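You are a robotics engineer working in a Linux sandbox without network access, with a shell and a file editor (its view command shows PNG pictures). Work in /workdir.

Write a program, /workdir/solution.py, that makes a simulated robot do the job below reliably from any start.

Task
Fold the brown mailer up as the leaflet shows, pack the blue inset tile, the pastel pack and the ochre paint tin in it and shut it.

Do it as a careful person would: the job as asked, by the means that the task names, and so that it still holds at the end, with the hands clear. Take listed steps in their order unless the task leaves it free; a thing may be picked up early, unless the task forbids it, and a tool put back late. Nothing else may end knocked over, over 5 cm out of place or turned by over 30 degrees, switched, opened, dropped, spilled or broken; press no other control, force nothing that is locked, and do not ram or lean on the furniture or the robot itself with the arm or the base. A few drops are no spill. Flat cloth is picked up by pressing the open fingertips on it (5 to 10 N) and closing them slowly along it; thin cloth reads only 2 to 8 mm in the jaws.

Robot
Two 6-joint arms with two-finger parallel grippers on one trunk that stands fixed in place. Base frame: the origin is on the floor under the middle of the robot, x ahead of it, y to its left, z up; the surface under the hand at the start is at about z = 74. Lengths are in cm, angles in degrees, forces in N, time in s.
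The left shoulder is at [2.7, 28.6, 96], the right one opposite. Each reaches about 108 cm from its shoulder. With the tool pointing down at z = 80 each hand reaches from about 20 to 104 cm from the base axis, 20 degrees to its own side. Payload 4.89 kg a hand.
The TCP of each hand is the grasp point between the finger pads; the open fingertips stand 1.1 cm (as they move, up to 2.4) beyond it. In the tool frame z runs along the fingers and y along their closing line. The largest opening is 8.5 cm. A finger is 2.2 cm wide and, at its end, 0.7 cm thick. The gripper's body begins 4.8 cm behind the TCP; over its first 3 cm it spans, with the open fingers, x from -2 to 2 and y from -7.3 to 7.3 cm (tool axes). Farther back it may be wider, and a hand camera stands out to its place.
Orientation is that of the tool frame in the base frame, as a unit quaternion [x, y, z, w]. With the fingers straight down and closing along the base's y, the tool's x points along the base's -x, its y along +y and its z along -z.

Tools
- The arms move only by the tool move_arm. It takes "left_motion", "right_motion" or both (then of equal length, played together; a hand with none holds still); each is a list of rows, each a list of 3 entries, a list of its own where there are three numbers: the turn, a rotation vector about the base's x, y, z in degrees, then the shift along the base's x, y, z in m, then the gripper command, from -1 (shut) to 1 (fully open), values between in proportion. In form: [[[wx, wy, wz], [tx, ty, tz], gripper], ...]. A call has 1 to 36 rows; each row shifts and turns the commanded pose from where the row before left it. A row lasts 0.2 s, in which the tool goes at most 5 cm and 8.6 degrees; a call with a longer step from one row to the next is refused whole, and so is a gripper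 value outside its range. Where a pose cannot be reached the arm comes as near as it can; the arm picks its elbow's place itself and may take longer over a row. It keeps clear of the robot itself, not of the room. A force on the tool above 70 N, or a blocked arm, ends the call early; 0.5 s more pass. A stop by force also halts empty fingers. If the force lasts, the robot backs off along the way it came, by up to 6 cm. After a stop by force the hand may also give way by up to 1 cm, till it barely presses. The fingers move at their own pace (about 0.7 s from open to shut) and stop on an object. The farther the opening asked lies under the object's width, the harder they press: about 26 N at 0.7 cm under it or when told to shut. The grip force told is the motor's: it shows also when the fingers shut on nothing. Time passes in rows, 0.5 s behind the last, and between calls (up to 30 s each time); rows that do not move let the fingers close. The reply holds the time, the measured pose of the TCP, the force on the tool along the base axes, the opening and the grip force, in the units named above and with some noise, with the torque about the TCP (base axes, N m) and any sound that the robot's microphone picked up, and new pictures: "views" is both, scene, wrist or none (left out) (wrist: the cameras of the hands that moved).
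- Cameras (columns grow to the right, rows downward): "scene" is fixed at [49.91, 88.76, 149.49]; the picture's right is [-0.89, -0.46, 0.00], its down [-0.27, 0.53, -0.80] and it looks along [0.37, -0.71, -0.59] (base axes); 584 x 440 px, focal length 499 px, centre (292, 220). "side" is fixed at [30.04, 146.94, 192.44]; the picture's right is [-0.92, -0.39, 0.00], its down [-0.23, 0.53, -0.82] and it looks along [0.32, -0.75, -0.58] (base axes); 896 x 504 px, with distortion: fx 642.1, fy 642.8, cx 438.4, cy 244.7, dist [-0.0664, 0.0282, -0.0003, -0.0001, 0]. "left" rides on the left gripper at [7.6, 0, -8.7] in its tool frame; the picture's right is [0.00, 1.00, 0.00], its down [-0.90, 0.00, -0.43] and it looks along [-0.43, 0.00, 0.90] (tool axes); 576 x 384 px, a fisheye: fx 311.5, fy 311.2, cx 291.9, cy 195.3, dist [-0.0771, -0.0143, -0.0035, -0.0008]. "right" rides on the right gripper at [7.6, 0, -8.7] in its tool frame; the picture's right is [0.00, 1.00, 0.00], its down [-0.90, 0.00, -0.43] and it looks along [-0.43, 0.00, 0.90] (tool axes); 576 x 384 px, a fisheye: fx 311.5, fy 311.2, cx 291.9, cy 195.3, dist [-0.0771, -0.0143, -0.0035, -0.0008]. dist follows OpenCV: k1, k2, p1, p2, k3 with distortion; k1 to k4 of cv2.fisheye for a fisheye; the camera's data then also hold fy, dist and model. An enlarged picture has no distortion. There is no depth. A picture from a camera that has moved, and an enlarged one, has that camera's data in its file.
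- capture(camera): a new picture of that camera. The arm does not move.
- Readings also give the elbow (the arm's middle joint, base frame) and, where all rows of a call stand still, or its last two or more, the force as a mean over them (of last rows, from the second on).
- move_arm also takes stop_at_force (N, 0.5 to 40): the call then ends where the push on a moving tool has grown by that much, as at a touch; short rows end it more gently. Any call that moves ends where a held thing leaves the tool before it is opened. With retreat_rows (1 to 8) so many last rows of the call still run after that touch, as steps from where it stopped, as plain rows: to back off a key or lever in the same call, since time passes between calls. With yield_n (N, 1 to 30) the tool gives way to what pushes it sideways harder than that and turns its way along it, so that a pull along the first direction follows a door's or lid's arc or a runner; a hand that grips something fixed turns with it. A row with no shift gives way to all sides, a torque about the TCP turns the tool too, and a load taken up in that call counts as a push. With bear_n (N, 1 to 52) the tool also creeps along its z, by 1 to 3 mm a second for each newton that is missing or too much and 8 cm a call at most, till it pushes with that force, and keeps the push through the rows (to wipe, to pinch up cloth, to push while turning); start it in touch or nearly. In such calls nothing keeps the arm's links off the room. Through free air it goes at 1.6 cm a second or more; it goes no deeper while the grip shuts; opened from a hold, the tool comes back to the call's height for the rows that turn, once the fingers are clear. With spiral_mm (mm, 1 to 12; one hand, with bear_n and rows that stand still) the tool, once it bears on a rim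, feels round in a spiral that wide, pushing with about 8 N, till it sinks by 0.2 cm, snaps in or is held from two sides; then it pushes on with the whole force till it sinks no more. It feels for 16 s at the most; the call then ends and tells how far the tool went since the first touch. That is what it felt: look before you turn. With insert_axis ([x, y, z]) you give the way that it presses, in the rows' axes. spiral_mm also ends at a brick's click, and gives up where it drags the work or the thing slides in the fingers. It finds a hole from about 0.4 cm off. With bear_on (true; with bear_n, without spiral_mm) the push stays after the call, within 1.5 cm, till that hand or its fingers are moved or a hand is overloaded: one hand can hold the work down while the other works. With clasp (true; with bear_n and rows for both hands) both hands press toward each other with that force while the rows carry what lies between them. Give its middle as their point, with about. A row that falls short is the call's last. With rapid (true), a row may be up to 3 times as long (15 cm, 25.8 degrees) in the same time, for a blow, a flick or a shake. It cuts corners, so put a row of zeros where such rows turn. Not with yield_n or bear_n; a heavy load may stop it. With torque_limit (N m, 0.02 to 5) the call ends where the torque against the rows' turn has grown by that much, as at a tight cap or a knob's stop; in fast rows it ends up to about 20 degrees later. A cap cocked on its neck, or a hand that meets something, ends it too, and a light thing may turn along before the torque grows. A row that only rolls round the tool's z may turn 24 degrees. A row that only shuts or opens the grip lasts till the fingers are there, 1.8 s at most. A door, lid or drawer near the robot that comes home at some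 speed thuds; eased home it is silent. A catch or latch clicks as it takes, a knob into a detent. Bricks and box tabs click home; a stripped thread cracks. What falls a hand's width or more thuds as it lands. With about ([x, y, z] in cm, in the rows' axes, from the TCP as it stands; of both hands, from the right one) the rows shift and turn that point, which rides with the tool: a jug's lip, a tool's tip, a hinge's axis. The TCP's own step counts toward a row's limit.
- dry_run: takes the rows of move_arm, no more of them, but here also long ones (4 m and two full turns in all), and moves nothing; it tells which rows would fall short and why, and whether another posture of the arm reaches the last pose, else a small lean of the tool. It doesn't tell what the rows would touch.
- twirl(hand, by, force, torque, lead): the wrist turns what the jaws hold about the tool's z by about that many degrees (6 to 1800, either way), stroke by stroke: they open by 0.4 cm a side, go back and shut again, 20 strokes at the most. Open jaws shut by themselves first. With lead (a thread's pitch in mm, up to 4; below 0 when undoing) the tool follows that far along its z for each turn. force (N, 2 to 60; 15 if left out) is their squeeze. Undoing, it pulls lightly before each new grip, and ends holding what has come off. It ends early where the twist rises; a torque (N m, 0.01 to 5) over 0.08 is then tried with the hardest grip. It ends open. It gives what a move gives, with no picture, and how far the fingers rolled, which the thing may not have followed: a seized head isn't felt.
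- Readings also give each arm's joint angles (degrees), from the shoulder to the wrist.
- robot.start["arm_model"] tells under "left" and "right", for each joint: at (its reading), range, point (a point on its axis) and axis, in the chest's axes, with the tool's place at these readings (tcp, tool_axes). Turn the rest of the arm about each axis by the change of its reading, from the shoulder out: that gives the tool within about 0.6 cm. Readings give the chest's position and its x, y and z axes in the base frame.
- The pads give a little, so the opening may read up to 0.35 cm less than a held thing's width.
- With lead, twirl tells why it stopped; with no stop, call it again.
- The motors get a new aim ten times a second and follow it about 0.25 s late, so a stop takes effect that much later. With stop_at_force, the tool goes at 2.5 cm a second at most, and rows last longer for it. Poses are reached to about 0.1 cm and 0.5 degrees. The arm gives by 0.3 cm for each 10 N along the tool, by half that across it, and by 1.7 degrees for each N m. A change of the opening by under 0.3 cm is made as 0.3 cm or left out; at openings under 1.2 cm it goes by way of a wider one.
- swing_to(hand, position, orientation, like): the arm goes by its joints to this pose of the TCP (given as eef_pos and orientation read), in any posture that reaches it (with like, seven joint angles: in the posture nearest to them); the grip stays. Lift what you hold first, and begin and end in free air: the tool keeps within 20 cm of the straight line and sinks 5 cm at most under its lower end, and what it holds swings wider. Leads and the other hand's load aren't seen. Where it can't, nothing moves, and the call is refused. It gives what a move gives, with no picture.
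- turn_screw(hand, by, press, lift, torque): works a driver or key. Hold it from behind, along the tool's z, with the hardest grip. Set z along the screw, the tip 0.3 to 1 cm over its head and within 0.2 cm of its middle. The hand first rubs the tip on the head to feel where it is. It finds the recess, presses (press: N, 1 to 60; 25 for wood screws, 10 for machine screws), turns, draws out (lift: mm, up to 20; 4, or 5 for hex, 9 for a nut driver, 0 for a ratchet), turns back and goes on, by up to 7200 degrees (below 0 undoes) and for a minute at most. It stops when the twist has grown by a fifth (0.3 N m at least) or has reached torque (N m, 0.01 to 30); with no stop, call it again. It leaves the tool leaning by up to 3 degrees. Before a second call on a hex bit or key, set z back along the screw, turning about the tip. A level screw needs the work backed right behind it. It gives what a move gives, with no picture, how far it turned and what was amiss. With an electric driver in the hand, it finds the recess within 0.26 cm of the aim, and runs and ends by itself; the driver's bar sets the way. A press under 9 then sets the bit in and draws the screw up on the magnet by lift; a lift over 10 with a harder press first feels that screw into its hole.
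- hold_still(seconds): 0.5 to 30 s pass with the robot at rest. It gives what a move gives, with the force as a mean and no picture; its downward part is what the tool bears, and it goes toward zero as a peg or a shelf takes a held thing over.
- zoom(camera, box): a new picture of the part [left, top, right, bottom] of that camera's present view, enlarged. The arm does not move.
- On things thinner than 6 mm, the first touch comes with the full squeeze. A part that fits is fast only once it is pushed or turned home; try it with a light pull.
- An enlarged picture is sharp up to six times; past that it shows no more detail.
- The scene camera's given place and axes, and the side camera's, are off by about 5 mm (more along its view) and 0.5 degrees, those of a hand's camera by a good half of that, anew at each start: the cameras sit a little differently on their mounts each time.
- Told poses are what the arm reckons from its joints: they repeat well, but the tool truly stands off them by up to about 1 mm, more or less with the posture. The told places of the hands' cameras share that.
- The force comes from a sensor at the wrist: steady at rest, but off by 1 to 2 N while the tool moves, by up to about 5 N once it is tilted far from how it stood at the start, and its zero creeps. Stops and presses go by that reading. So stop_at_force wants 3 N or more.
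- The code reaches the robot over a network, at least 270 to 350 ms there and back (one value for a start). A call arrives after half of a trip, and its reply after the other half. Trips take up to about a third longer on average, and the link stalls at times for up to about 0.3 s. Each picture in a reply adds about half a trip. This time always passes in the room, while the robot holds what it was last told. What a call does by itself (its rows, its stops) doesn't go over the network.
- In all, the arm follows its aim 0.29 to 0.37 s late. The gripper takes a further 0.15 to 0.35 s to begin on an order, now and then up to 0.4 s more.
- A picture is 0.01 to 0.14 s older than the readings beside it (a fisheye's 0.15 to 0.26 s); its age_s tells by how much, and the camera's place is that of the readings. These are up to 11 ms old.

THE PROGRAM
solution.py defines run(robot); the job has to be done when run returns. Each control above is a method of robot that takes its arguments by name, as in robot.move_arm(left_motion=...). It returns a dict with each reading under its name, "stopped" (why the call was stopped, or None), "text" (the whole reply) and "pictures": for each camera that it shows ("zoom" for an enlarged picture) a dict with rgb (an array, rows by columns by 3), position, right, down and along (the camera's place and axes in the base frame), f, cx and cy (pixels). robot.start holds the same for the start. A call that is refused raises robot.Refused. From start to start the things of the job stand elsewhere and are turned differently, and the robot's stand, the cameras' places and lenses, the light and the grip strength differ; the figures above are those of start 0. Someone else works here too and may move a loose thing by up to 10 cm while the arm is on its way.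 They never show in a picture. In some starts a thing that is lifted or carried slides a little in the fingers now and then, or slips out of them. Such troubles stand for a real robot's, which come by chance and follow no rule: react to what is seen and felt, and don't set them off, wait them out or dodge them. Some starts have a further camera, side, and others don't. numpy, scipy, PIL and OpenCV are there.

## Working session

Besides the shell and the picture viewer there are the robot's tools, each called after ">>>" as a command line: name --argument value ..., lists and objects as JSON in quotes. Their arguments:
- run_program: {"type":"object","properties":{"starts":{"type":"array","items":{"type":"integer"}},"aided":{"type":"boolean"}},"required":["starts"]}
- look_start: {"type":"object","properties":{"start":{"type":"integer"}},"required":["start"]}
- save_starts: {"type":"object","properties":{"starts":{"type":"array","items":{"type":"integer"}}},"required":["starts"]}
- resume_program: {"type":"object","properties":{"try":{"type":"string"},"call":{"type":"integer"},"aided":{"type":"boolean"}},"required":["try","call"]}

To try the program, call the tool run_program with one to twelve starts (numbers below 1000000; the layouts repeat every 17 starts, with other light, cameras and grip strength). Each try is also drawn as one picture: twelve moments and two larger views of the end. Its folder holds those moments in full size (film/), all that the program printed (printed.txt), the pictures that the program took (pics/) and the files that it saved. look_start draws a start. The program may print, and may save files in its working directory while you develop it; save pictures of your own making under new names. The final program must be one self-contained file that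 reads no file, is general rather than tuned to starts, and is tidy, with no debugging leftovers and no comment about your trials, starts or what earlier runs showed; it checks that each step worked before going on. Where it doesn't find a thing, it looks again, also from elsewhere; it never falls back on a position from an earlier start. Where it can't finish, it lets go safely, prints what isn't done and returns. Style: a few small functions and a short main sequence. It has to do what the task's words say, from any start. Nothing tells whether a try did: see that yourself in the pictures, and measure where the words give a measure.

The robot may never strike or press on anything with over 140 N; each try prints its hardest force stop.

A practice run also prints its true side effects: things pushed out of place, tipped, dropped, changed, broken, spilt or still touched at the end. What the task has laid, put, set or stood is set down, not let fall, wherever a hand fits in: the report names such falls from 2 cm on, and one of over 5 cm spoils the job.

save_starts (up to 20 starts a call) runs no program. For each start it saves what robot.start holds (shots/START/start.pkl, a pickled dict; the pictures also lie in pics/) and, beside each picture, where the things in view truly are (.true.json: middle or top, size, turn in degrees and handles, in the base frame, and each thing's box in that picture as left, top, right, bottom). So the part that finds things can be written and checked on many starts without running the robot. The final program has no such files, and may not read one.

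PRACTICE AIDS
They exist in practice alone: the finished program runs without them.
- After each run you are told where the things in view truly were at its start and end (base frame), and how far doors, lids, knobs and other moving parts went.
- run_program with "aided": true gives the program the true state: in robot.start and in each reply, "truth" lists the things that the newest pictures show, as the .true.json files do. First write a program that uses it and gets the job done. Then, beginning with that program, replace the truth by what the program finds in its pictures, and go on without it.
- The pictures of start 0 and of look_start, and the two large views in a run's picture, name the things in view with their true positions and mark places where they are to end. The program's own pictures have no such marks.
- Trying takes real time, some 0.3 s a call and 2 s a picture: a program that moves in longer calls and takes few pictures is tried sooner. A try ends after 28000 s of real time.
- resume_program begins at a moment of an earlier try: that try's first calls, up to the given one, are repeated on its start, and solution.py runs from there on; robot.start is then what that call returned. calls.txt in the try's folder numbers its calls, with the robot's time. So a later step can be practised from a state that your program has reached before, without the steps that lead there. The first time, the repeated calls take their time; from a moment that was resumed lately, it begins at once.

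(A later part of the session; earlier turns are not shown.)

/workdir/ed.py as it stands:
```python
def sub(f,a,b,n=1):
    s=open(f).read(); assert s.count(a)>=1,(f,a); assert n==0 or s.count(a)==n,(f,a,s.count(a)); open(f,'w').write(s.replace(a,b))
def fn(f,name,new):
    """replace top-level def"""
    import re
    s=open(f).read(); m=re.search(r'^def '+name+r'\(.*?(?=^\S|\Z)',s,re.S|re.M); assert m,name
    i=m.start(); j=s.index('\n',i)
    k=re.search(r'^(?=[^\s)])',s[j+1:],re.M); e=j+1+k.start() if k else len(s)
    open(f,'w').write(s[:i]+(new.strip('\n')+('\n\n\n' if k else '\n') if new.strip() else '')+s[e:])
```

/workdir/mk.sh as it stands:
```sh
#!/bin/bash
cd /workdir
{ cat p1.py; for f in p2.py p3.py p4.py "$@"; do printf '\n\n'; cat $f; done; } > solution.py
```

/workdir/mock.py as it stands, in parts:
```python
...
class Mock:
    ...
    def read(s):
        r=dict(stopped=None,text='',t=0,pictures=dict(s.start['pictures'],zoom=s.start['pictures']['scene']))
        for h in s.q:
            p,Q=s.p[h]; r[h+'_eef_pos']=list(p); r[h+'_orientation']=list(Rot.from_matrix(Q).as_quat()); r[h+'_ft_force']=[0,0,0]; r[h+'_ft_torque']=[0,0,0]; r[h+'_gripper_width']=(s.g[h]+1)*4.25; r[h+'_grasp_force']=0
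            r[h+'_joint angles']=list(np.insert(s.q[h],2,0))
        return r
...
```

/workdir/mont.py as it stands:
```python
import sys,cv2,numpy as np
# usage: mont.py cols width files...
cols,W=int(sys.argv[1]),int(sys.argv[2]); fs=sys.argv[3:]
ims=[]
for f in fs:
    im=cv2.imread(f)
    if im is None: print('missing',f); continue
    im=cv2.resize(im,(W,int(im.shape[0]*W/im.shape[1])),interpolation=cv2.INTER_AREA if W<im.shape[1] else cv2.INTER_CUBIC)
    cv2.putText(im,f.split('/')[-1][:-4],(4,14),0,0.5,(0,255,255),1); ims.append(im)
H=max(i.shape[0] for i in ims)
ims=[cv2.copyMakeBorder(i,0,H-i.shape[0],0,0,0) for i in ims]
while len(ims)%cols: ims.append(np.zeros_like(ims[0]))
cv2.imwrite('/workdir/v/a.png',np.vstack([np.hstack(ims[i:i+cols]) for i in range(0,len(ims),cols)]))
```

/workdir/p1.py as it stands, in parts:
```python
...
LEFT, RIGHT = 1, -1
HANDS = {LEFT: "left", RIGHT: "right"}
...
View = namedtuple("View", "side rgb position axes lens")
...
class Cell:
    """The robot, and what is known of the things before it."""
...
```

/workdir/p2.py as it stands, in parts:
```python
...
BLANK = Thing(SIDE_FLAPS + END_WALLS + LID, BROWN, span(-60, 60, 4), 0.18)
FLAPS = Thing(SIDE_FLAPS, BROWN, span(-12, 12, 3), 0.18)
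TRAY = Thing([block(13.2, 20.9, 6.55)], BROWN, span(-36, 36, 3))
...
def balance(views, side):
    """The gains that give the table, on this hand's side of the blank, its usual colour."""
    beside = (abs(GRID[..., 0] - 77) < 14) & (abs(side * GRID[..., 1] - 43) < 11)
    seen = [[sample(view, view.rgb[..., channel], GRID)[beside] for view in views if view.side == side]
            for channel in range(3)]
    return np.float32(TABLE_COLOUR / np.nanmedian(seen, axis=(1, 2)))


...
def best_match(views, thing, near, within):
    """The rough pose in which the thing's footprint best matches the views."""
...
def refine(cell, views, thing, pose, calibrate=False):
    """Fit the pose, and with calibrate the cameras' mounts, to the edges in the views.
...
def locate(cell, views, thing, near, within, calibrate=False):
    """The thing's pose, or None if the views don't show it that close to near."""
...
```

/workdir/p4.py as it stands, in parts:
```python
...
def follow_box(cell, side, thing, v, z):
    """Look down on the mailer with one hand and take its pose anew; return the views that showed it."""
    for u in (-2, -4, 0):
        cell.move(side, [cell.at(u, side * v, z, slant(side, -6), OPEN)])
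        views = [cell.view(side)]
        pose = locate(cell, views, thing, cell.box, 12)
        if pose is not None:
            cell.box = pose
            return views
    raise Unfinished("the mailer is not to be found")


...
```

View /workdir/v/a.png

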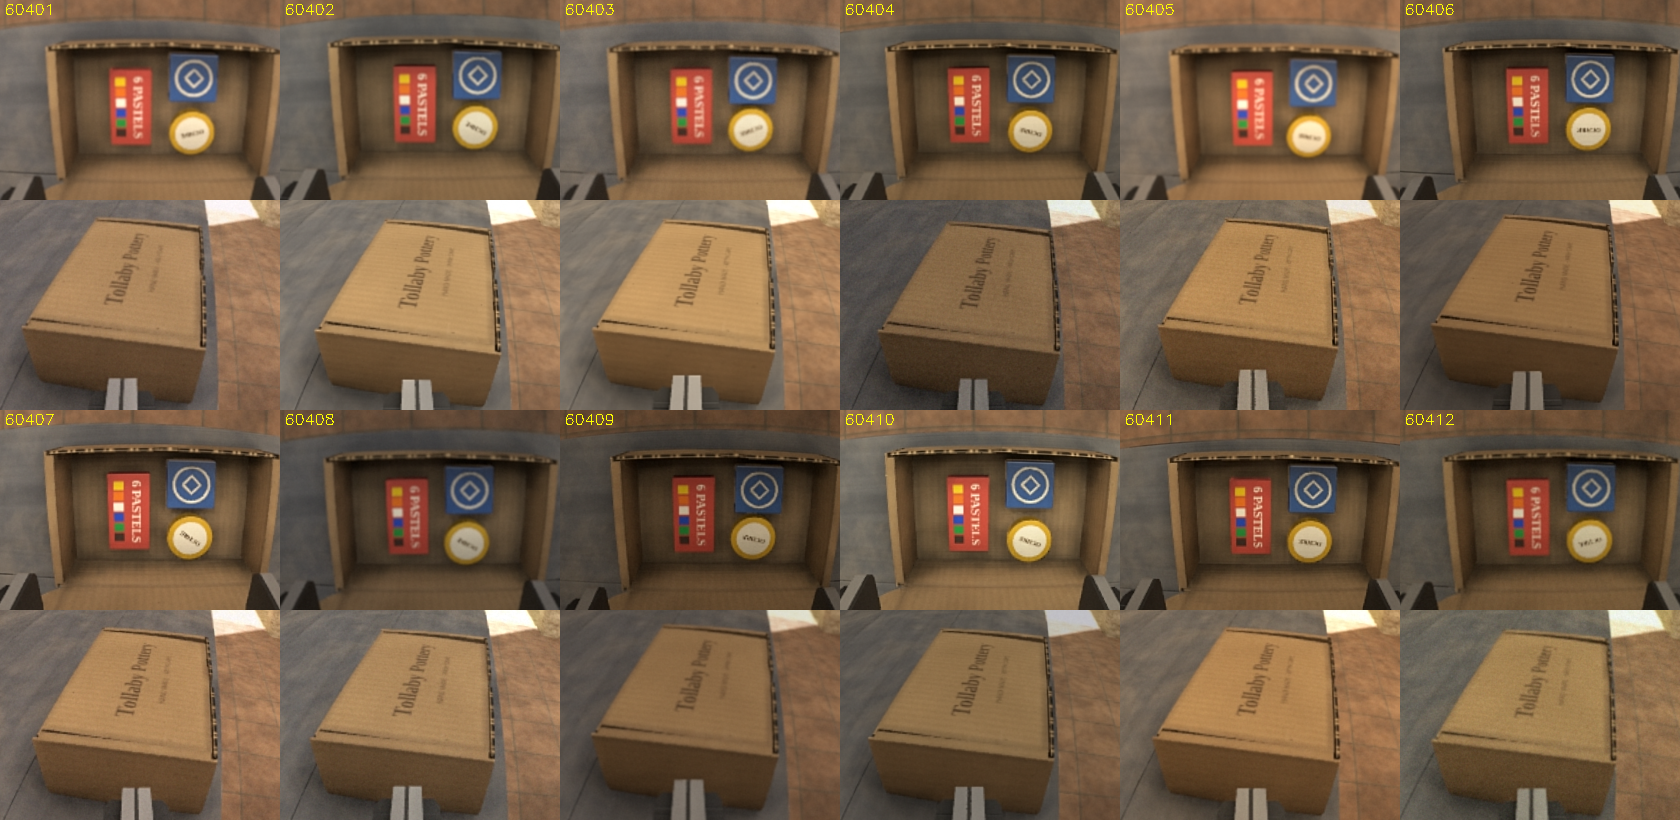

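```bash
cd /workdir; cat > tray_test.py <<'E'
import glob,json,sys,numpy as np,cv2
exec(open('p1.py').read()+open('p2.py').read())
def load(f):
    j=json.load(open(f[:-4]+'.json')); rgb=cv2.imread(f)[...,::-1].astype(np.float32)
    return View(LEFT if 'left' in f else RIGHT,rgb,np.array(j['position']),np.column_stack([j[k] for k in('right','down','along')]),j)
class C:
    corrected=Cell.corrected
for d in sorted(glob.glob('runs/%s_*'%sys.argv[1])):
    fs=sorted(f for f in glob.glob(d+'/pics/*.png') if '/000' not in f)
    vs=[load(f) for f in fs]; c=C(); c.mounts={s:np.zeros(6) for s in HANDS}; c.gains={s:balance(vs[:6],s) for s in HANDS}
    p,s0=best_match([c.corrected(v) for v in vs[:6]],BLANK,(75,0),60); p,s1=refine(c,vs[:6],BLANK,p,True)
    o=[f'blank {s0:.2f}/{s1:.2f}']
    for f,v in zip(fs[6:],vs[6:]):
        th=TRAY if 104<v.position[2]<109 else FLAPS if abs(v.position[2]-100)<1.5 else None
        if th is None: continue
        p,s=best_match([c.corrected(v)],th,(67.5,-4.3),12); p,sh=refine(c,[v],th,p)
        o+=[f"{'T' if th is TRAY else 'F'}{s:.2f}/{sh:.2f}"+('' if sh>th.share+.05 else str(np.round(p,1)))]
    print(d[-5:],*o)
E
python3 tray_test.py 059; sed -n '26,42p' runs/059_start60406/calls.txt | tr '\n' ';'; echo; sed -n '190,208p' runs/059_start60411/calls.txt | tr '\n' ';'; python3 mont.py 3 576 runs/059_start60406/pics/030_right.png runs/059_start60406/pics/042_right.png runs/059_start60406/pics/067_right.png runs/059_start60411/pics/223_right.png runs/059_start60411/pics/238_right.png runs/059_start60412/pics/213_right.png
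```

```text
60401 blank 0.68/0.25 F0.64/0.28 T0.69/0.71 T0.60/0.69 T0.60/0.72
60402 blank 0.67/0.29 F0.63/0.28 T0.66/0.68 T0.61/0.69 T0.58/0.69
60403 blank 0.76/0.27 F0.64/0.27 T0.67/0.69 T0.60/0.71 T0.57/0.69
60404 blank 0.81/0.30 F0.63/0.27 T0.68/0.70 T0.61/0.70 T0.59/0.70
60405 blank 0.68/0.28 F0.64/0.27 T0.69/0.69 T0.59/0.69 T0.60/0.70
60406 blank 0.83/0.32 F0.64/0.27 T0.70/0.70 T0.60/0.68 T0.61/0.70
60407 blank 0.80/0.29 F0.60/0.27 T0.66/0.68 T0.60/0.69 T0.58/0.69
60408 blank 0.78/0.30 F0.64/0.29 T0.67/0.69 T0.60/0.69 T0.58/0.69
60409 blank 0.76/0.30 F0.66/0.28 T0.67/0.71 T0.60/0.69 T0.58/0.71
60410 blank 0.69/0.29 F0.65/0.28 T0.64/0.69 T0.61/0.31[66.  -4.5 -0.2] T0.61/0.68 T0.56/0.70
60411 blank 0.68/0.27 F0.65/0.27 T0.61/0.71 T0.52/0.71 T0.54/0.71 T0.52/0.70
60412 blank 0.79/0.29 F0.59/0.29 T0.63/0.31[65.7 -4.3  1.2] T0.64/0.69 T0.56/0.31[66.1 -4.2  1.1] T0.57/0.66 T0.53/0.71
26 37.4 s move_arm;27 39.3 s move_arm;28 41.4 s move_arm;29 42.5 s move_arm;30 44.8 s move_arm;31 45.8 s move_arm;32 48.3 s move_arm;33 48.6 s capture;34 49.0 s capture;35 51.6 s move_arm;36 51.9 s capture;37 53.6 s move_arm;38 53.9 s capture;39 55.8 s move_arm;40 57.7 s move_arm;41 59.8 s move_arm;42 60.9 s move_arm;
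190 455.7 s move_arm;191 458.5 s move_arm;192 460.6 s move_arm;193 460.9 s capture;194 463.9 s move_arm;195 465.4 s move_arm;196 465.7 s capture;197 467.3 s move_arm;198 467.6 s capture;199 469.7 s move_arm;200 471.6 s move_arm;201 474.1 s move_arm;202 475.2 s move_arm;203 476.6 s move_arm;204 481.3 s move_arm;205 485.9 s move_arm;206 487.5 s move_arm;207 489.4 s move_arm;208 491.9 s move_arm;
```

View /workdir/v/a.png

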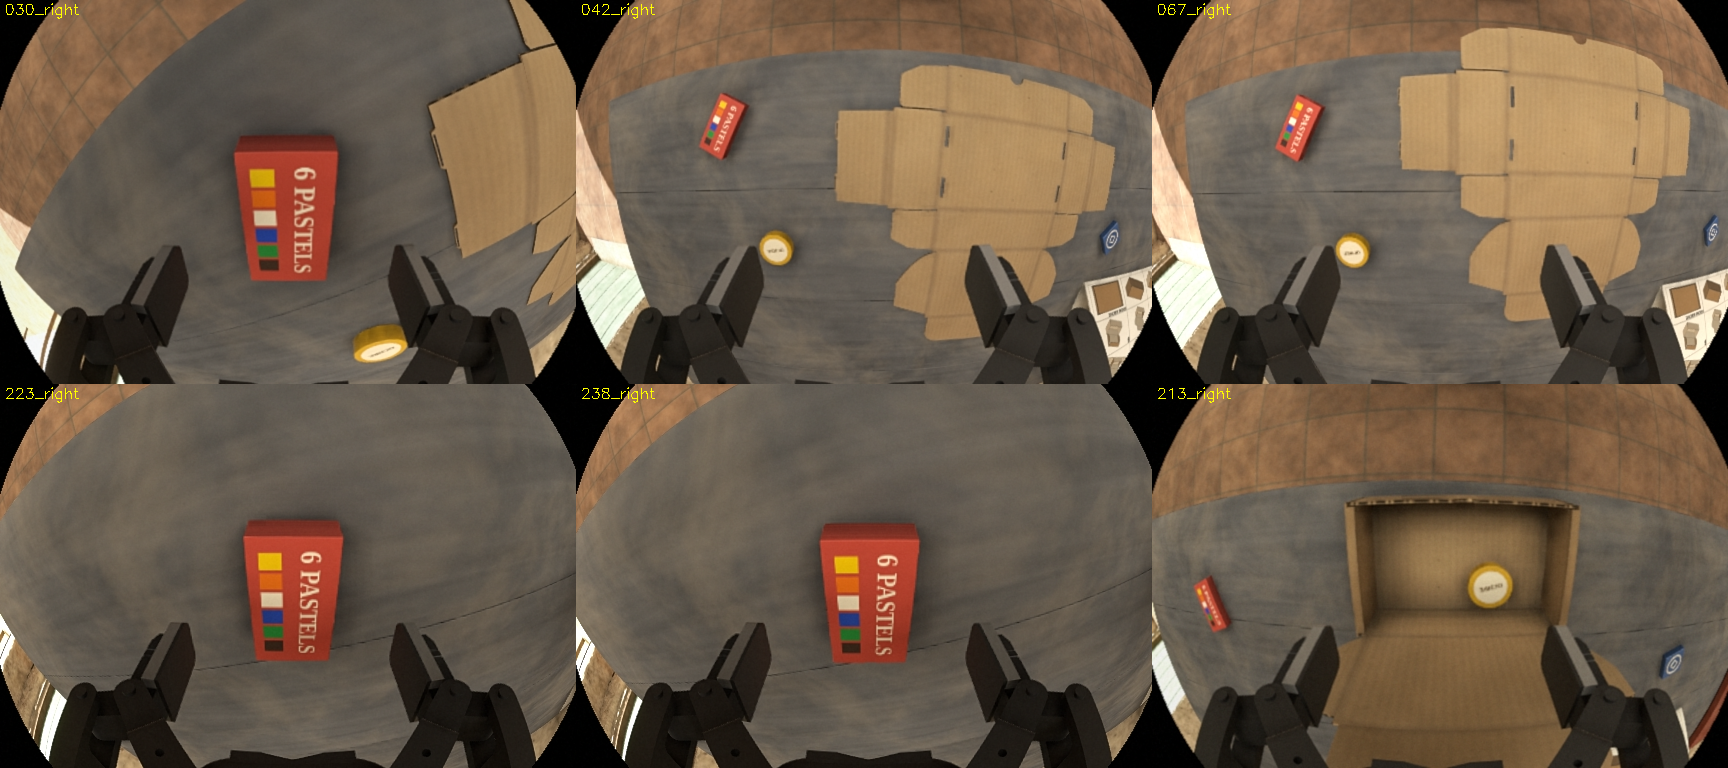

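```bash
cd /workdir && sed -n '21,34p' runs/059_start60406/calls.txt | tr '\n' ';'; echo; sed -n '180,194p' runs/059_start60411/calls.txt | tr '\n' ';'; echo; cat > tray_test2.py <<'E'
exec(open('tray_test.py').read().split('for d in')[0])
for d in sorted(glob.glob('runs/04[689]_*')+glob.glob('runs/059_*')):
    fs=sorted(f for f in glob.glob(d+'/pics/*.png') if '/000' not in f)
    js=[json.load(open(f[:-4]+'.json'))['position'] for f in fs]
    tr=[(f,p) for f,p in zip(fs,js) if 104<p[2]<109]
    if min(p[0] for f,p in tr)>58.3: continue
    vs=[load(f) for f in fs[:6]]; c=C(); c.mounts={s:np.zeros(6) for s in HANDS}; c.gains={s:balance(vs,s) for s in HANDS}
    p,s0=best_match([c.corrected(v) for v in vs],BLANK,(75,0),60); p,s1=refine(c,vs,BLANK,p,True)
    near=locate(c,[load(tr[-1][0])],TRAY,(67.5,-4.3),12); o=[np.round(near,1)]
    for f,_ in tr:
        v=load(f); o+=['|']
        for w in (12,0.5):
            p,s=best_match([c.corrected(v)],TRAY,near,w); q,sh=refine(c,[v],TRAY,p); o+=[f'{p[0]-near[0]:+.1f}>{q[0]-near[0]:+.1f}/{sh:.2f}']
    print(d[-5:],*o)
E
python3 tray_test2.py
```

```text
21 31.2 s move_arm;22 33.3 s move_arm;23 33.6 s capture;24 35.1 s move_arm;25 35.4 s capture;26 37.4 s move_arm;27 39.3 s move_arm;28 41.4 s move_arm;29 42.5 s move_arm;30 44.8 s move_arm;31 45.8 s move_arm;32 48.3 s move_arm;33 48.6 s capture;34 49.0 s capture;
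180 441.4 s move_arm;181 443.0 s move_arm;182 443.3 s capture;183 445.1 s move_arm;184 445.4 s capture;185 447.5 s move_arm;186 449.4 s move_arm;187 451.9 s move_arm;188 453.0 s move_arm;189 454.5 s move_arm;190 455.7 s move_arm;191 458.5 s move_arm;192 460.6 s move_arm;193 460.9 s capture;194 463.9 s move_arm;
52305 [67.9 -4.2  2.5] | -0.7>-1.8/0.29 -0.3>+0.0/0.69 | -0.7>+0.1/0.67 -0.3>+0.1/0.67 | -0.7>-0.1/0.69 -0.3>-0.1/0.69 | -0.3>+0.0/0.69 -0.3>+0.0/0.69
52315 [67.6 -4.3  0.5] | -0.4>-0.9/0.32 -0.4>-0.9/0.32 | -0.8>+0.1/0.67 -0.4>+0.1/0.67 | -0.4>-0.1/0.69 -0.4>-0.1/0.69 | -0.4>+0.0/0.70 -0.4>+0.0/0.70
60410 [67.1 -4.6 -0.2] | -0.3>-0.0/0.69 -0.3>-0.0/0.69 | -0.3>-1.0/0.31 -0.3>-1.0/0.31 | -0.7>+0.1/0.68 -0.3>+0.1/0.68 | -0.3>+0.0/0.70 -0.3>+0.0/0.70
60411 [66.9 -4.3 -0.8] | -0.1>-0.1/0.71 -0.1>-0.1/0.71 | -0.1>-0.1/0.71 -0.1>-0.1/0.71 | -0.1>-0.0/0.71 -0.1>-0.0/0.71 | -0.1>+0.0/0.70 -0.1>+0.0/0.70
60412 [67.  -4.2  1.2] | -0.2>-1.2/0.31 -0.2>-1.2/0.31 | -0.6>-0.0/0.69 -0.2>-0.0/0.69 | -0.2>-0.9/0.31 -0.2>-0.9/0.31 | -0.6>+0.1/0.66 -0.2>+0.1/0.66 | -0.2>+0.0/0.71 -0.2>+0.0/0.71
```

```bash
cd /workdir && python3 - <<'E'
from ed import *
sub('p4.py','for u in (-2, -4, 0):','for u in (-2, -4, -6, 0):')
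E
./mk.sh && cp solution.py old/good_060.py && python3 -c "import ast;ast.parse(open('solution.py').read())" && diff old/good_059.py solution.py
```

```text
725c725
<     for u in (-2, -4, 0):
---
>     for u in (-2, -4, -6, 0):
```

>>> run_program --starts '[71513,71514,71515,71516,71517,71518,71519,71520,71521,71522,71523,71524]'

```text
start 71513: the program ran to its end; ended at 740 s after 275 calls; force stops 0; side effects: none; picture: runs/060_start71513/film.png
truly, at the start (base frame, cm): brown mailer middle [72.3, -4.6, 74.1], turned -86.0 degrees; blue inset tile middle [83.7, 33.7, 74.8], turned -73.0 degrees; brown mailer inside top [72.7, -4.5, 74.3], turned -86.0 degrees; pastel pack middle [74.2, -35.4, 74.8], turned 19.0 degrees; ochre paint tin middle [85.8, -34.0, 74.8], turned -63.0 degrees; brown mailer right inner wall middle [73.7, -24.9, 74.1], turned to 0.0 degrees (shut 90.0, open 0.0); brown mailer right wall top middle [73.5, -21.5, 74.1], turned to 0.0 degrees (shut 90.0, open 0.0); brown mailer right front ear middle [63.8, -18.0, 74.1], turned to -0.0 degrees (shut 90.0, open 0.0); brown mailer right outer wall middle [73.2, -18.0, 74.1], turned to 0.0 degrees (shut 90.0, open 0.0); brown mailer left front ear middle [62.0, 7.6, 74.1], turned to -0.0 degrees (shut 90.0, open 0.0); brown mailer left inner wall middle [70.9, 15.8, 74.1], turned to 0.0 degrees (shut 90.0, open 0.0); brown mailer right back ear middle [82.6, -16.8, 74.1], turned to 0.0 degrees (shut 90.0, open 0.0); brown mailer left wall top middle [71.2, 12.4, 74.1], turned to 0.0 degrees (shut 90.0, open 0.0); brown mailer left outer wall middle [71.4, 8.9, 74.1], turned to 0.0 degrees (shut 90.0, open 0.0); brown mailer front wall middle [62.8, -5.2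, 74.1], turned to 0.0 degrees (shut 90.0, open 0.0); brown mailer right lid wing middle [92.1, -14.8, 74.1], turned to 0.0 degrees (shut 90.0, open 0.0)
truly, at the end (base frame, cm): brown mailer middle [67.4, -4.4, 74.1], turned -87.0 degrees; blue inset tile middle [64.7, -1.6, 75.1], turned -87.0 degrees; brown mailer inside top [67.8, -4.4, 74.3], turned -87.0 degrees; pastel pack middle [67.9, -7.9, 75.1], turned 4.0 degrees; ochre paint tin middle [70.1, -1.2, 75.1], turned -75.0 degrees; brown mailer right wall top middle [68.0, -14.4, 80.4], turned to 91.6 degrees (shut 90.0, open 0.0); brown mailer left wall top middle [66.8, 5.6, 80.5], turned to 89.0 degrees (shut 90.0, open 0.0); brown mailer right outer wall middle [68.0, -14.8, 77.3], turned to 89.6 degrees (shut 90.0, open 0.0); brown mailer right front ear middle [64.5, -14.6, 77.2], turned to 89.6 degrees (shut 90.0, open 0.0); brown mailer left outer wall middle [66.8, 5.9, 77.3], turned to 89.6 degrees (shut 90.0, open 0.0); brown mailer right inner wall middle [68.0, -14.1, 77.3], turned to 87.7 degrees (shut 90.0, open 0.0); brown mailer left front ear middle [63.3, 5.4, 77.2], turned to 89.6 degrees (shut 90.0, open 0.0); brown mailer right lid wing middle [68.0, -13.5, 77.9], turned to 93.0 degrees (shut 90.0, open 0.0); brown mailer left inner wall middle [66.9, 5.2, 77.4], turned to 90.4 degrees (shut 90.0, open 0.0); brown mailer left lid wing middle [66.9, 4.6, 77.9], turned to 92.7 degrees (shut 90.0, open 0.0); brown mailer right back ear middle [71.5, -14.2, 77.1], turned to 89.6 degrees (shut 90.0, open 0.0)
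truly, parts that move: brown mailer right inner wall turns from 90 (shut) to 0 (open) degrees: 0 at the start, 0 to 109.9 on the way, 87.7 at the end; brown mailer right wall top turns from 90 (shut) to 0 (open) degrees: 0 at the start, -0.3 to 99.3 on the way, 91.6 at the end; brown mailer right front ear turns from 90 (shut) to 0 (open) degrees: -0 at the start, -4.9 to 158.3 on the way, 89.6 at the end; brown mailer right outer wall turns from 90 (shut) to 0 (open) degrees: 0 at the start, 0 to 90.4 on the way, 89.6 at the end; brown mailer left front ear turns from 90 (shut) to 0 (open) degrees: -0 at the start, -4.9 to 159.5 on the way, 89.6 at the end; brown mailer left inner wall turns from 90 (shut) to 0 (open) degrees: 0 at the start, 0 to 109.6 on the way, 90.4 at the end; brown mailer right back ear turns from 90 (shut) to 0 (open) degrees: 0 at the start, -51 to 148 on the way, 89.6 at the end; brown mailer left wall top turns from 90 (shut) to 0 (open) degrees: 0 at the start, -0.2 to 99.5 on the way, 89 at the end

start 71514: the program ran to its end; ended at 784 s after 309 calls; force stops 0; side effects: none; picture: runs/060_start71514/film.png
truly, at the start (base frame, cm): brown mailer middle [71.8, -5.8, 74.1], turned -67.0 degrees; blue inset tile middle [71.3, 36.5, 74.8], turned -48.0 degrees; brown mailer inside top [72.1, -5.7, 74.3], turned -67.0 degrees; pastel pack middle [73.9, -34.0, 74.8], turned -18.0 degrees; ochre paint tin middle [94.9, -19.9, 74.8], turned -124.0 degrees; brown mailer left inner wall middle [63.8, 13.0, 74.1], turned to 0.0 degrees (shut 90.0, open 0.0); brown mailer left wall top middle [65.1, 9.8, 74.1], turned to 0.0 degrees (shut 90.0, open 0.0); brown mailer left outer wall middle [66.5, 6.6, 74.1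], turned to 0.0 degrees (shut 90.0, open 0.0); brown mailer left back ear middle [75.4, 9.7, 74.1], turned to 0.0 degrees (shut 90.0, open 0.0); brown mailer left front ear middle [58.1, 2.3, 74.1], turned to -0.0 degrees (shut 90.0, open 0.0); brown mailer left lid wing middle [84.8, 12.3, 74.1], turned to 0.0 degrees (shut 90.0, open 0.0); brown mailer right front ear middle [68.1, -21.4, 74.1], turned to -0.0 degrees (shut 90.0, open 0.0); brown mailer right inner wall middle [79.7, -24.6, 74.1], turned to 0.0 degrees (shut 90.0, open 0.0); brown mailer right wall top middle [78.4, -21.5, 74.1], turned to 0.0 degrees (shut 90.0, open 0.0); brown mailer back wall middle [80.6, -2.1, 74.1], turned to -0.0 degrees (shut 90.0, open 0.0); brown mailer right outer wall middle [77.0, -18.3, 74.1], turned to 0.0 degrees (shut 90.0, open 0.0)
truly, at the end (base frame, cm): brown mailer middle [67.7, -4.6, 74.1], turned -89.0 degrees; blue inset tile middle [65.2, -1.7, 75.1], turned 2.0 degrees; ochre paint tin middle [70.4, -1.4, 75.1], turned -133.0 degrees; brown mailer right wall top middle [67.9, -14.6, 80.5], turned to 88.6 degrees (shut 90.0, open 0.0); brown mailer left wall top middle [67.4, 5.4, 80.5], turned to 86.1 degrees (shut 90.0, open 0.0); brown mailer right outer wall middle [67.9, -15.0, 77.3], turned to 89.6 degrees (shut 90.0, open 0.0); brown mailer right front ear middle [64.3, -14.7, 77.2], turned to 89.6 degrees (shut 90.0, open 0.0); brown mailer right inner wall middle [67.9, -14.2, 77.4], turned to 90.7 degrees (shut 90.0, open 0.0); brown mailer right lid wing middle [67.9, -13.6, 77.9], turned to 94.4 degrees (shut 90.0, open 0.0); brown mailer left outer wall middle [67.4, 5.7, 77.3], turned to 89.6 degrees (shut 90.0, open 0.0); brown mailer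 left front ear middle [63.9, 5.3, 77.2], turned to 89.6 degrees (shut 90.0, open 0.0); brown mailer right back ear middle [71.4, -14.5, 77.1], turned to 89.6 degrees (shut 90.0, open 0.0); brown mailer left inner wall middle [67.4, 5.0, 77.4], turned to 93.2 degrees (shut 90.0, open 0.0); brown mailer left lid wing middle [67.5, 4.4, 77.9], turned to 93.9 degrees (shut 90.0, open 0.0); brown mailer left back ear middle [70.9, 5.5, 77.1], turned to 89.6 degrees (shut 90.0, open 0.0); brown mailer lid middle [67.7, -4.6, 80.2], turned to 91.0 degrees (shut 90.0, open 0.0)
truly, parts that move: brown mailer left inner wall turns from 90 (shut) to 0 (open) degrees: 0 at the start, 0 to 109.2 on the way, 93.2 at the end; brown mailer left wall top turns from 90 (shut) to 0 (open) degrees: 0 at the start, -0.2 to 99.3 on the way, 86.1 at the end; brown mailer left outer wall turns from 90 (shut) to 0 (open) degrees: 0 at the start, 0 to 90.4 on the way, 89.6 at the end; brown mailer left back ear turns from 90 (shut) to 0 (open) degrees: 0 at the start, -28.3 to 149.4 on the way, 89.6 at the end; brown mailer left front ear turns from 90 (shut) to 0 (open) degrees: -0 at the start, -7.2 to 156.3 on the way, 89.6 at the end; brown mailer left lid wing turns from 90 (shut) to 0 (open) degrees: 0 at the start, -29.7 to 158.7 on the way, 93.9 at the end; brown mailer right front ear turns from 90 (shut) to 0 (open) degrees: -0 at the start, -7.2 to 158.1 on the way, 89.6 at the end; brown mailer right inner wall turns from 90 (shut) to 0 (open) degrees: 0 at the start, 0 to 109.9 on the way, 90.7 at the end

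start 71515: the program ran to its end; ended at 724 s after 280 calls; force stops 0; side effects: none; picture: runs/060_start71515/film.png
truly, at the start (base frame, cm): brown mailer middle [71.9, -5.0, 74.1], turned -67.0 degrees; blue inset tile middle [75.2, 29.1, 74.8], turned -71.0 degrees; brown mailer inside top [72.2, -4.8, 74.3], turned -67.0 degrees; pastel pack middle [74.9, -43.3, 74.8], turned 18.0 degrees; ochre paint tin middle [86.3, -39.0, 74.8], turned -103.0 degrees; brown mailer left inner wall middle [63.9, 13.8, 74.1], turned to 0.0 degrees (shut 90.0, open 0.0); brown mailer left wall top middle [65.3, 10.7, 74.1], turned to 0.0 degrees (shut 90.0, open 0.0); brown mailer left outer wall middle [66.6, 7.5, 74.1], turned to 0.0 degrees (shut 90.0, open 0.0); brown mailer left front ear middle [58.2, 3.2, 74.1], turned to -0.0 degrees (shut 90.0, open 0.0); brown mailer left back ear middle [75.5, 10.5, 74.1], turned to 0.0 degrees (shut 90.0, open 0.0); brown mailer front wall middle [63.1, -8.7, 74.1], turned to 0.0 degrees (shut 90.0, open 0.0); brown mailer left lid wing middle [84.9, 13.1, 74.1], turned to 0.0 degrees (shut 90.0, open 0.0); brown mailer back wall middle [80.7, -1.3, 74.1], turned to -0.0 degrees (shut 90.0, open 0.0); brown mailer lid middle [89.3, 2.4, 74.1], turned to -0.0 degrees (shut 90.0, open 0.0); brown mailer right front ear middle [68.2, -20.5, 74.1], turned to -0.0 degrees (shut 90.0, open 0.0); brown mailer right outer wall middle [77.1, -17.4, 74.1], turned to 0.0 degrees (shut 90.0, open 0.0)
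truly, at the end (base frame, cm): brown mailer middle [67.4, -4.5, 74.1], turned -89.0 degrees; blue inset tile middle [64.8, -1.5, 75.1], turned -89.0 degrees; brown mailer inside top [67.8, -4.5, 74.3], turned -89.0 degrees; pastel pack middle [67.8, -7.8, 75.1], turned 1.0 degrees; ochre paint tin middle [70.3, -1.5, 75.1], turned -112.0 degrees; brown mailer right wall top middle [67.6, -14.5, 80.5], turned to 89.6 degrees (shut 90.0, open 0.0); brown mailer left wall top middle [67.2, 5.5, 80.5], turned to 88.7 degrees (shut 90.0, open 0.0); brown mailer right outer wall middle [67.6, -14.8, 77.3], turned to 89.6 degrees (shut 90.0, open 0.0); brown mailer right front ear middle [64.0, -14.5, 77.2], turned to 89.6 degrees (shut 90.0, open 0.0); brown mailer right inner wall middle [67.6, -14.1, 77.4], turned to 89.7 degrees (shut 90.0, open 0.0); brown mailer left outer wall middle [67.2, 5.9, 77.3], turned to 89.6 degrees (shut 90.0, open 0.0); brown mailer right lid wing middle [67.6, -13.5, 77.9], turned to 93.8 degrees (shut 90.0, open 0.0); brown mailer left front ear middle [63.7, 5.5, 77.2], turned to 89.6 degrees (shut 90.0, open 0.0); brown mailer right back ear middle [71.1, -14.4, 77.1], turned to 89.6 degrees (shut 90.0, open 0.0); brown mailer left inner wall middle [67.2, 5.2, 77.4], turned to 90.7 degrees (shut 90.0, open 0.0); brown mailer left lid wing middle [67.2, 4.6, 77.9], turned to 93.6 degrees (shut 90.0, open 0.0)
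truly, parts that move: brown mailer left inner wall turns from 90 (shut) to 0 (open) degrees: 0 at the start, 0 to 107.6 on the way, 90.7 at the end; brown mailer left wall top turns from 90 (shut) to 0 (open) degrees: 0 at the start, -0.1 to 99.4 on the way, 88.7 at the end; brown mailer left outer wall turns from 90 (shut) to 0 (open) degrees: 0 at the start, 0 to 90.4 on the way, 89.6 at the end; brown mailer left front ear turns from 90 (shut) to 0 (open) degrees: -0 at the start, -3.8 to 157.5 on the way, 89.6 at the end; brown mailer left back ear turns from 90 (shut) to 0 (open) degrees: 0 at the start, -28.4 to 148.4 on the way, 89.6 at the end; brown mailer front wall turns from 90 (shut) to 0 (open) degrees: 0 at the start, 0 to 136.5 on the way, 89.3 at the end; brown mailer left lid wing turns from 90 (shut) to 0 (open) degrees: 0 at the start, -30.1 to 158.3 on the way, 93.6 at the end; brown mailer back wall turns from 90 (shut) to 0 (open) degrees: -0 at the start, -0 to 153.2 on the way, 91.1 at the end

start 71516: the program ran to its end; ended at 772 s after 303 calls; force stops 0; side effects: none; picture: runs/060_start71516/film.png
truly, at the start (base frame, cm): brown mailer middle [72.1, -1.6, 74.1], turned -109.0 degrees; blue inset tile middle [83.0, 36.2, 74.8], turned -112.0 degrees; brown mailer inside top [72.5, -1.7, 74.3], turned -109.0 degrees; pastel pack middle [72.7, -36.7, 74.8], turned -14.0 degrees; ochre paint tin middle [95.0, -31.3, 74.8], turned -79.0 degrees; brown mailer right inner wall middle [65.3, -20.9, 74.1], turned to 0.0 degrees (shut 90.0, open 0.0); brown mailer right wall top middle [66.4, -17.6, 74.1], turned to 0.0 degrees (shut 90.0, open 0.0); brown mailer right front ear middle [58.9, -10.6, 74.1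], turned to -0.0 degrees (shut 90.0, open 0.0); brown mailer right outer wall middle [67.6, -14.4, 74.1], turned to 0.0 degrees (shut 90.0, open 0.0); brown mailer left front ear middle [67.5, 13.6, 74.1], turned to -0.0 degrees (shut 90.0, open 0.0); brown mailer right back ear middle [76.7, -16.9, 74.1], turned to 0.0 degrees (shut 90.0, open 0.0); brown mailer front wall middle [63.1, 1.5, 74.1], turned to 0.0 degrees (shut 90.0, open 0.0); brown mailer left outer wall middle [76.6, 11.1, 74.1], turned to 0.0 degrees (shut 90.0, open 0.0); brown mailer left wall top middle [77.7, 14.4, 74.1], turned to 0.0 degrees (shut 90.0, open 0.0); brown mailer left inner wall middle [78.9, 17.6, 74.1], turned to 0.0 degrees (shut 90.0, open 0.0); brown mailer right lid wing middle [86.2, -18.8, 74.1], turned to 0.0 degrees (shut 90.0, open 0.0)
truly, at the end (base frame, cm): brown mailer middle [68.0, -4.4, 74.1], turned -91.0 degrees; blue inset tile middle [65.5, -1.3, 75.1], turned -90.0 degrees; brown mailer inside top [68.4, -4.4, 74.3], turned -91.0 degrees; pastel pack middle [68.2, -7.7, 75.1], turned -1.0 degrees; ochre paint tin middle [71.0, -1.3, 75.1], turned -93.0 degrees; brown mailer right wall top middle [67.8, -14.4, 80.4], turned to 91.9 degrees (shut 90.0, open 0.0); brown mailer left wall top middle [68.2, 5.6, 80.5], turned to 87.5 degrees (shut 90.0, open 0.0); brown mailer right outer wall middle [67.8, -14.8, 77.3], turned to 89.6 degrees (shut 90.0, open 0.0); brown mailer right front ear middle [64.3, -14.4, 77.2], turned to 89.6 degrees (shut 90.0, open 0.0); brown mailer left outer wall middle [68.2, 5.9, 77.3], turned to 89.6 degrees (shut 90.0, open 0.0); brown mailer left front ear middle [64.7, 5.7, 77.2], turned to 89.6 degrees (shut 90.0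, open 0.0); brown mailer right inner wall middle [67.9, -14.1, 77.3], turned to 87.5 degrees (shut 90.0, open 0.0); brown mailer right lid wing middle [67.9, -13.5, 77.9], turned to 92.3 degrees (shut 90.0, open 0.0); brown mailer left inner wall middle [68.2, 5.2, 77.4], turned to 91.8 degrees (shut 90.0, open 0.0); brown mailer left lid wing middle [68.2, 4.7, 77.9], turned to 92.1 degrees (shut 90.0, open 0.0); brown mailer right back ear middle [71.3, -14.5, 77.1], turned to 89.6 degrees (shut 90.0, open 0.0)
truly, parts that move: brown mailer right inner wall turns from 90 (shut) to 0 (open) degrees: 0 at the start, 0 to 110.4 on the way, 87.5 at the end; brown mailer right wall top turns from 90 (shut) to 0 (open) degrees: 0 at the start, -0.1 to 99.4 on the way, 91.9 at the end; brown mailer right front ear turns from 90 (shut) to 0 (open) degrees: -0 at the start, -7.6 to 158.8 on the way, 89.6 at the end; brown mailer right outer wall turns from 90 (shut) to 0 (open) degrees: 0 at the start, 0 to 90.4 on the way, 89.6 at the end; brown mailer left front ear turns from 90 (shut) to 0 (open) degrees: -0 at the start, -7.6 to 162.6 on the way, 89.6 at the end; brown mailer right back ear turns from 90 (shut) to 0 (open) degrees: 0 at the start, -49.3 to 149.4 on the way, 89.6 at the end; brown mailer front wall turns from 90 (shut) to 0 (open) degrees: 0 at the start, 0 to 138.5 on the way, 89.3 at the end; brown mailer left outer wall turns from 90 (shut) to 0 (open) degrees: 0 at the start, 0 to 90.4 on the way, 89.6 at the end

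start 71517: the program ran to its end; ended at 827 s after 326 calls; force stops 0; side effects: none; picture: runs/060_start71517/film.png
truly, at the start (base frame, cm): brown mailer middle [74.0, 4.0, 74.1], turned -71.0 degrees; blue inset tile middle [77.4, 29.0, 74.8], turned -66.0 degrees; brown mailer inside top [74.4, 4.1, 74.3], turned -71.0 degrees; pastel pack middle [70.3, -33.3, 74.8], turned 11.0 degrees; ochre paint tin middle [73.9, -24.4, 74.8], turned -124.0 degrees; brown mailer right front ear middle [69.4, -11.3, 74.1], turned to -0.0 degrees (shut 90.0, open 0.0); brown mailer right inner wall middle [80.7, -15.3, 74.1], turned to 0.0 degrees (shut 90.0, open 0.0); brown mailer right wall top middle [79.6, -12.1, 74.1], turned to 0.0 degrees (shut 90.0, open 0.0); brown mailer right outer wall middle [78.5, -8.8, 74.1], turned to 0.0 degrees (shut 90.0, open 0.0); brown mailer front wall middle [65.0, 0.9, 74.1], turned to 0.0 degrees (shut 90.0, open 0.0); brown mailer left inner wall middle [67.3, 23.3, 74.1], turned to 0.0 degrees (shut 90.0, open 0.0); brown mailer left wall top middle [68.5, 20.0, 74.1], turned to 0.0 degrees (shut 90.0, open 0.0); brown mailer left front ear middle [60.9, 13.0, 74.1], turned to -0.0 degrees (shut 90.0, open 0.0); brown mailer left outer wall middle [69.6, 16.7, 74.1], turned to 0.0 degrees (shut 90.0, open 0.0); brown mailer left back ear middle [78.7, 19.2, 74.1], turned to 0.0 degrees (shut 90.0, open 0.0); brown mailer right back ear middle [87.2, -5.1, 74.1], turned to 0.0 degrees (shut 90.0, open 0.0)
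truly, at the end (base frame, cm): brown mailer middle [67.1, -4.4, 74.1], turned -89.0 degrees; blue inset tile middle [64.4, -1.4, 75.1], turned -89.0 degrees; brown mailer inside top [67.5, -4.3, 74.3], turned -89.0 degrees; pastel pack middle [67.6, -7.8, 75.1], turned 1.0 degrees; ochre paint tin middle [70.1, -1.6, 75.1], turned -136.0 degrees; brown mailer right wall top middle [67.3, -14.4, 80.5], turned to 89.0 degrees (shut 90.0, open 0.0); brown mailer left wall top middle [67.0, 5.7, 80.5], turned to 88.3 degrees (shut 90.0, open 0.0); brown mailer right outer wall middle [67.3, -14.7, 77.3], turned to 89.6 degrees (shut 90.0, open 0.0); brown mailer right front ear middle [63.7, -14.4, 77.2], turned to 89.6 degrees (shut 90.0, open 0.0); brown mailer left outer wall middle [67.0, 6.0, 77.3], turned to 89.6 degrees (shut 90.0, open 0.0); brown mailer right inner wall middle [67.3, -14.0, 77.4], turned to 90.4 degrees (shut 90.0, open 0.0); brown mailer left front ear middle [63.4, 5.6, 77.2], turned to 89.6 degrees (shut 90.0, open 0.0); brown mailer right lid wing middle [67.3, -13.4, 77.9], turned to 93.2 degrees (shut 90.0, open 0.0); brown mailer left inner wall middle [67.0, 5.3, 77.4], turned to 91.1 degrees (shut 90.0, open 0.0); brown mailer left lid wing middle [67.0, 4.7, 77.9], turned to 92.7 degrees (shut 90.0, open 0.0); brown mailer right back ear middle [70.8, -14.3, 77.1], turned to 89.6 degrees (shut 90.0, open 0.0)
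truly, parts that move: brown mailer right front ear turns from 90 (shut) to 0 (open) degrees: -0 at the start, -0 to 159.3 on the way, 89.6 at the end; brown mailer right inner wall turns from 90 (shut) to 0 (open) degrees: 0 at the start, 0 to 109.7 on the way, 90.4 at the end; brown mailer right wall top turns from 90 (shut) to 0 (open) degrees: 0 at the start, -0.2 to 99.4 on the way, 89 at the end; brown mailer right outer wall turns from 90 (shut) to 0 (open) degrees: 0 at the start, 0 to 90.4 on the way, 89.6 at the end; brown mailer front wall turns from 90 (shut) to 0 (open) degrees: 0 at the start, 0 to 134.1 on the way, 89.6 at the end; brown mailer left inner wall turns from 90 (shut) to 0 (open) degrees: 0 at the start, 0 to 109.7 on the way, 91.1 at the end; brown mailer left wall top turns from 90 (shut) to 0 (open) degrees: 0 at the start, -0.2 to 99.4 on the way, 88.3 at the end; brown mailer left front ear turns from 90 (shut) to 0 (open) degrees: -0 at the start, -0 to 158.8 on the way, 89.6 at the end

start 71518: the program ran to its end; ended at 780 s after 306 calls; force stops 0; side effects: none; picture: runs/060_start71518/film.png
truly, at the start (base frame, cm): brown mailer middle [74.4, -7.4, 74.1], turned -67.0 degrees; blue inset tile middle [75.7, 29.7, 74.8], turned -78.0 degrees; brown mailer inside top [74.8, -7.2, 74.3], turned -67.0 degrees; pastel pack middle [68.9, -33.5, 74.8], turned 30.0 degrees; ochre paint tin middle [95.7, -24.7, 74.8], turned -65.0 degrees; brown mailer right front ear middle [70.7, -22.9, 74.1], turned to -0.0 degrees (shut 90.0, open 0.0); brown mailer front wall middle [65.6, -11.0, 74.1], turned to 0.0 degrees (shut 90.0, open 0.0); brown mailer left inner wall middle [66.5, 11.5, 74.1], turned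 to 0.0 degrees (shut 90.0, open 0.0); brown mailer left wall top middle [67.8, 8.3, 74.1], turned to 0.0 degrees (shut 90.0, open 0.0); brown mailer left outer wall middle [69.2, 5.1, 74.1], turned to 0.0 degrees (shut 90.0, open 0.0); brown mailer right outer wall middle [79.6, -19.8, 74.1], turned to 0.0 degrees (shut 90.0, open 0.0); brown mailer left back ear middle [78.1, 8.1, 74.1], turned to 0.0 degrees (shut 90.0, open 0.0); brown mailer right wall top middle [81.0, -23.0, 74.1], turned to 0.0 degrees (shut 90.0, open 0.0); brown mailer left front ear middle [60.7, 0.9, 74.1], turned to -0.0 degrees (shut 90.0, open 0.0); brown mailer right inner wall middle [82.3, -26.2, 74.1], turned to 0.0 degrees (shut 90.0, open 0.0); brown mailer left lid wing middle [87.5, 10.7, 74.1], turned to 0.0 degrees (shut 90.0, open 0.0)
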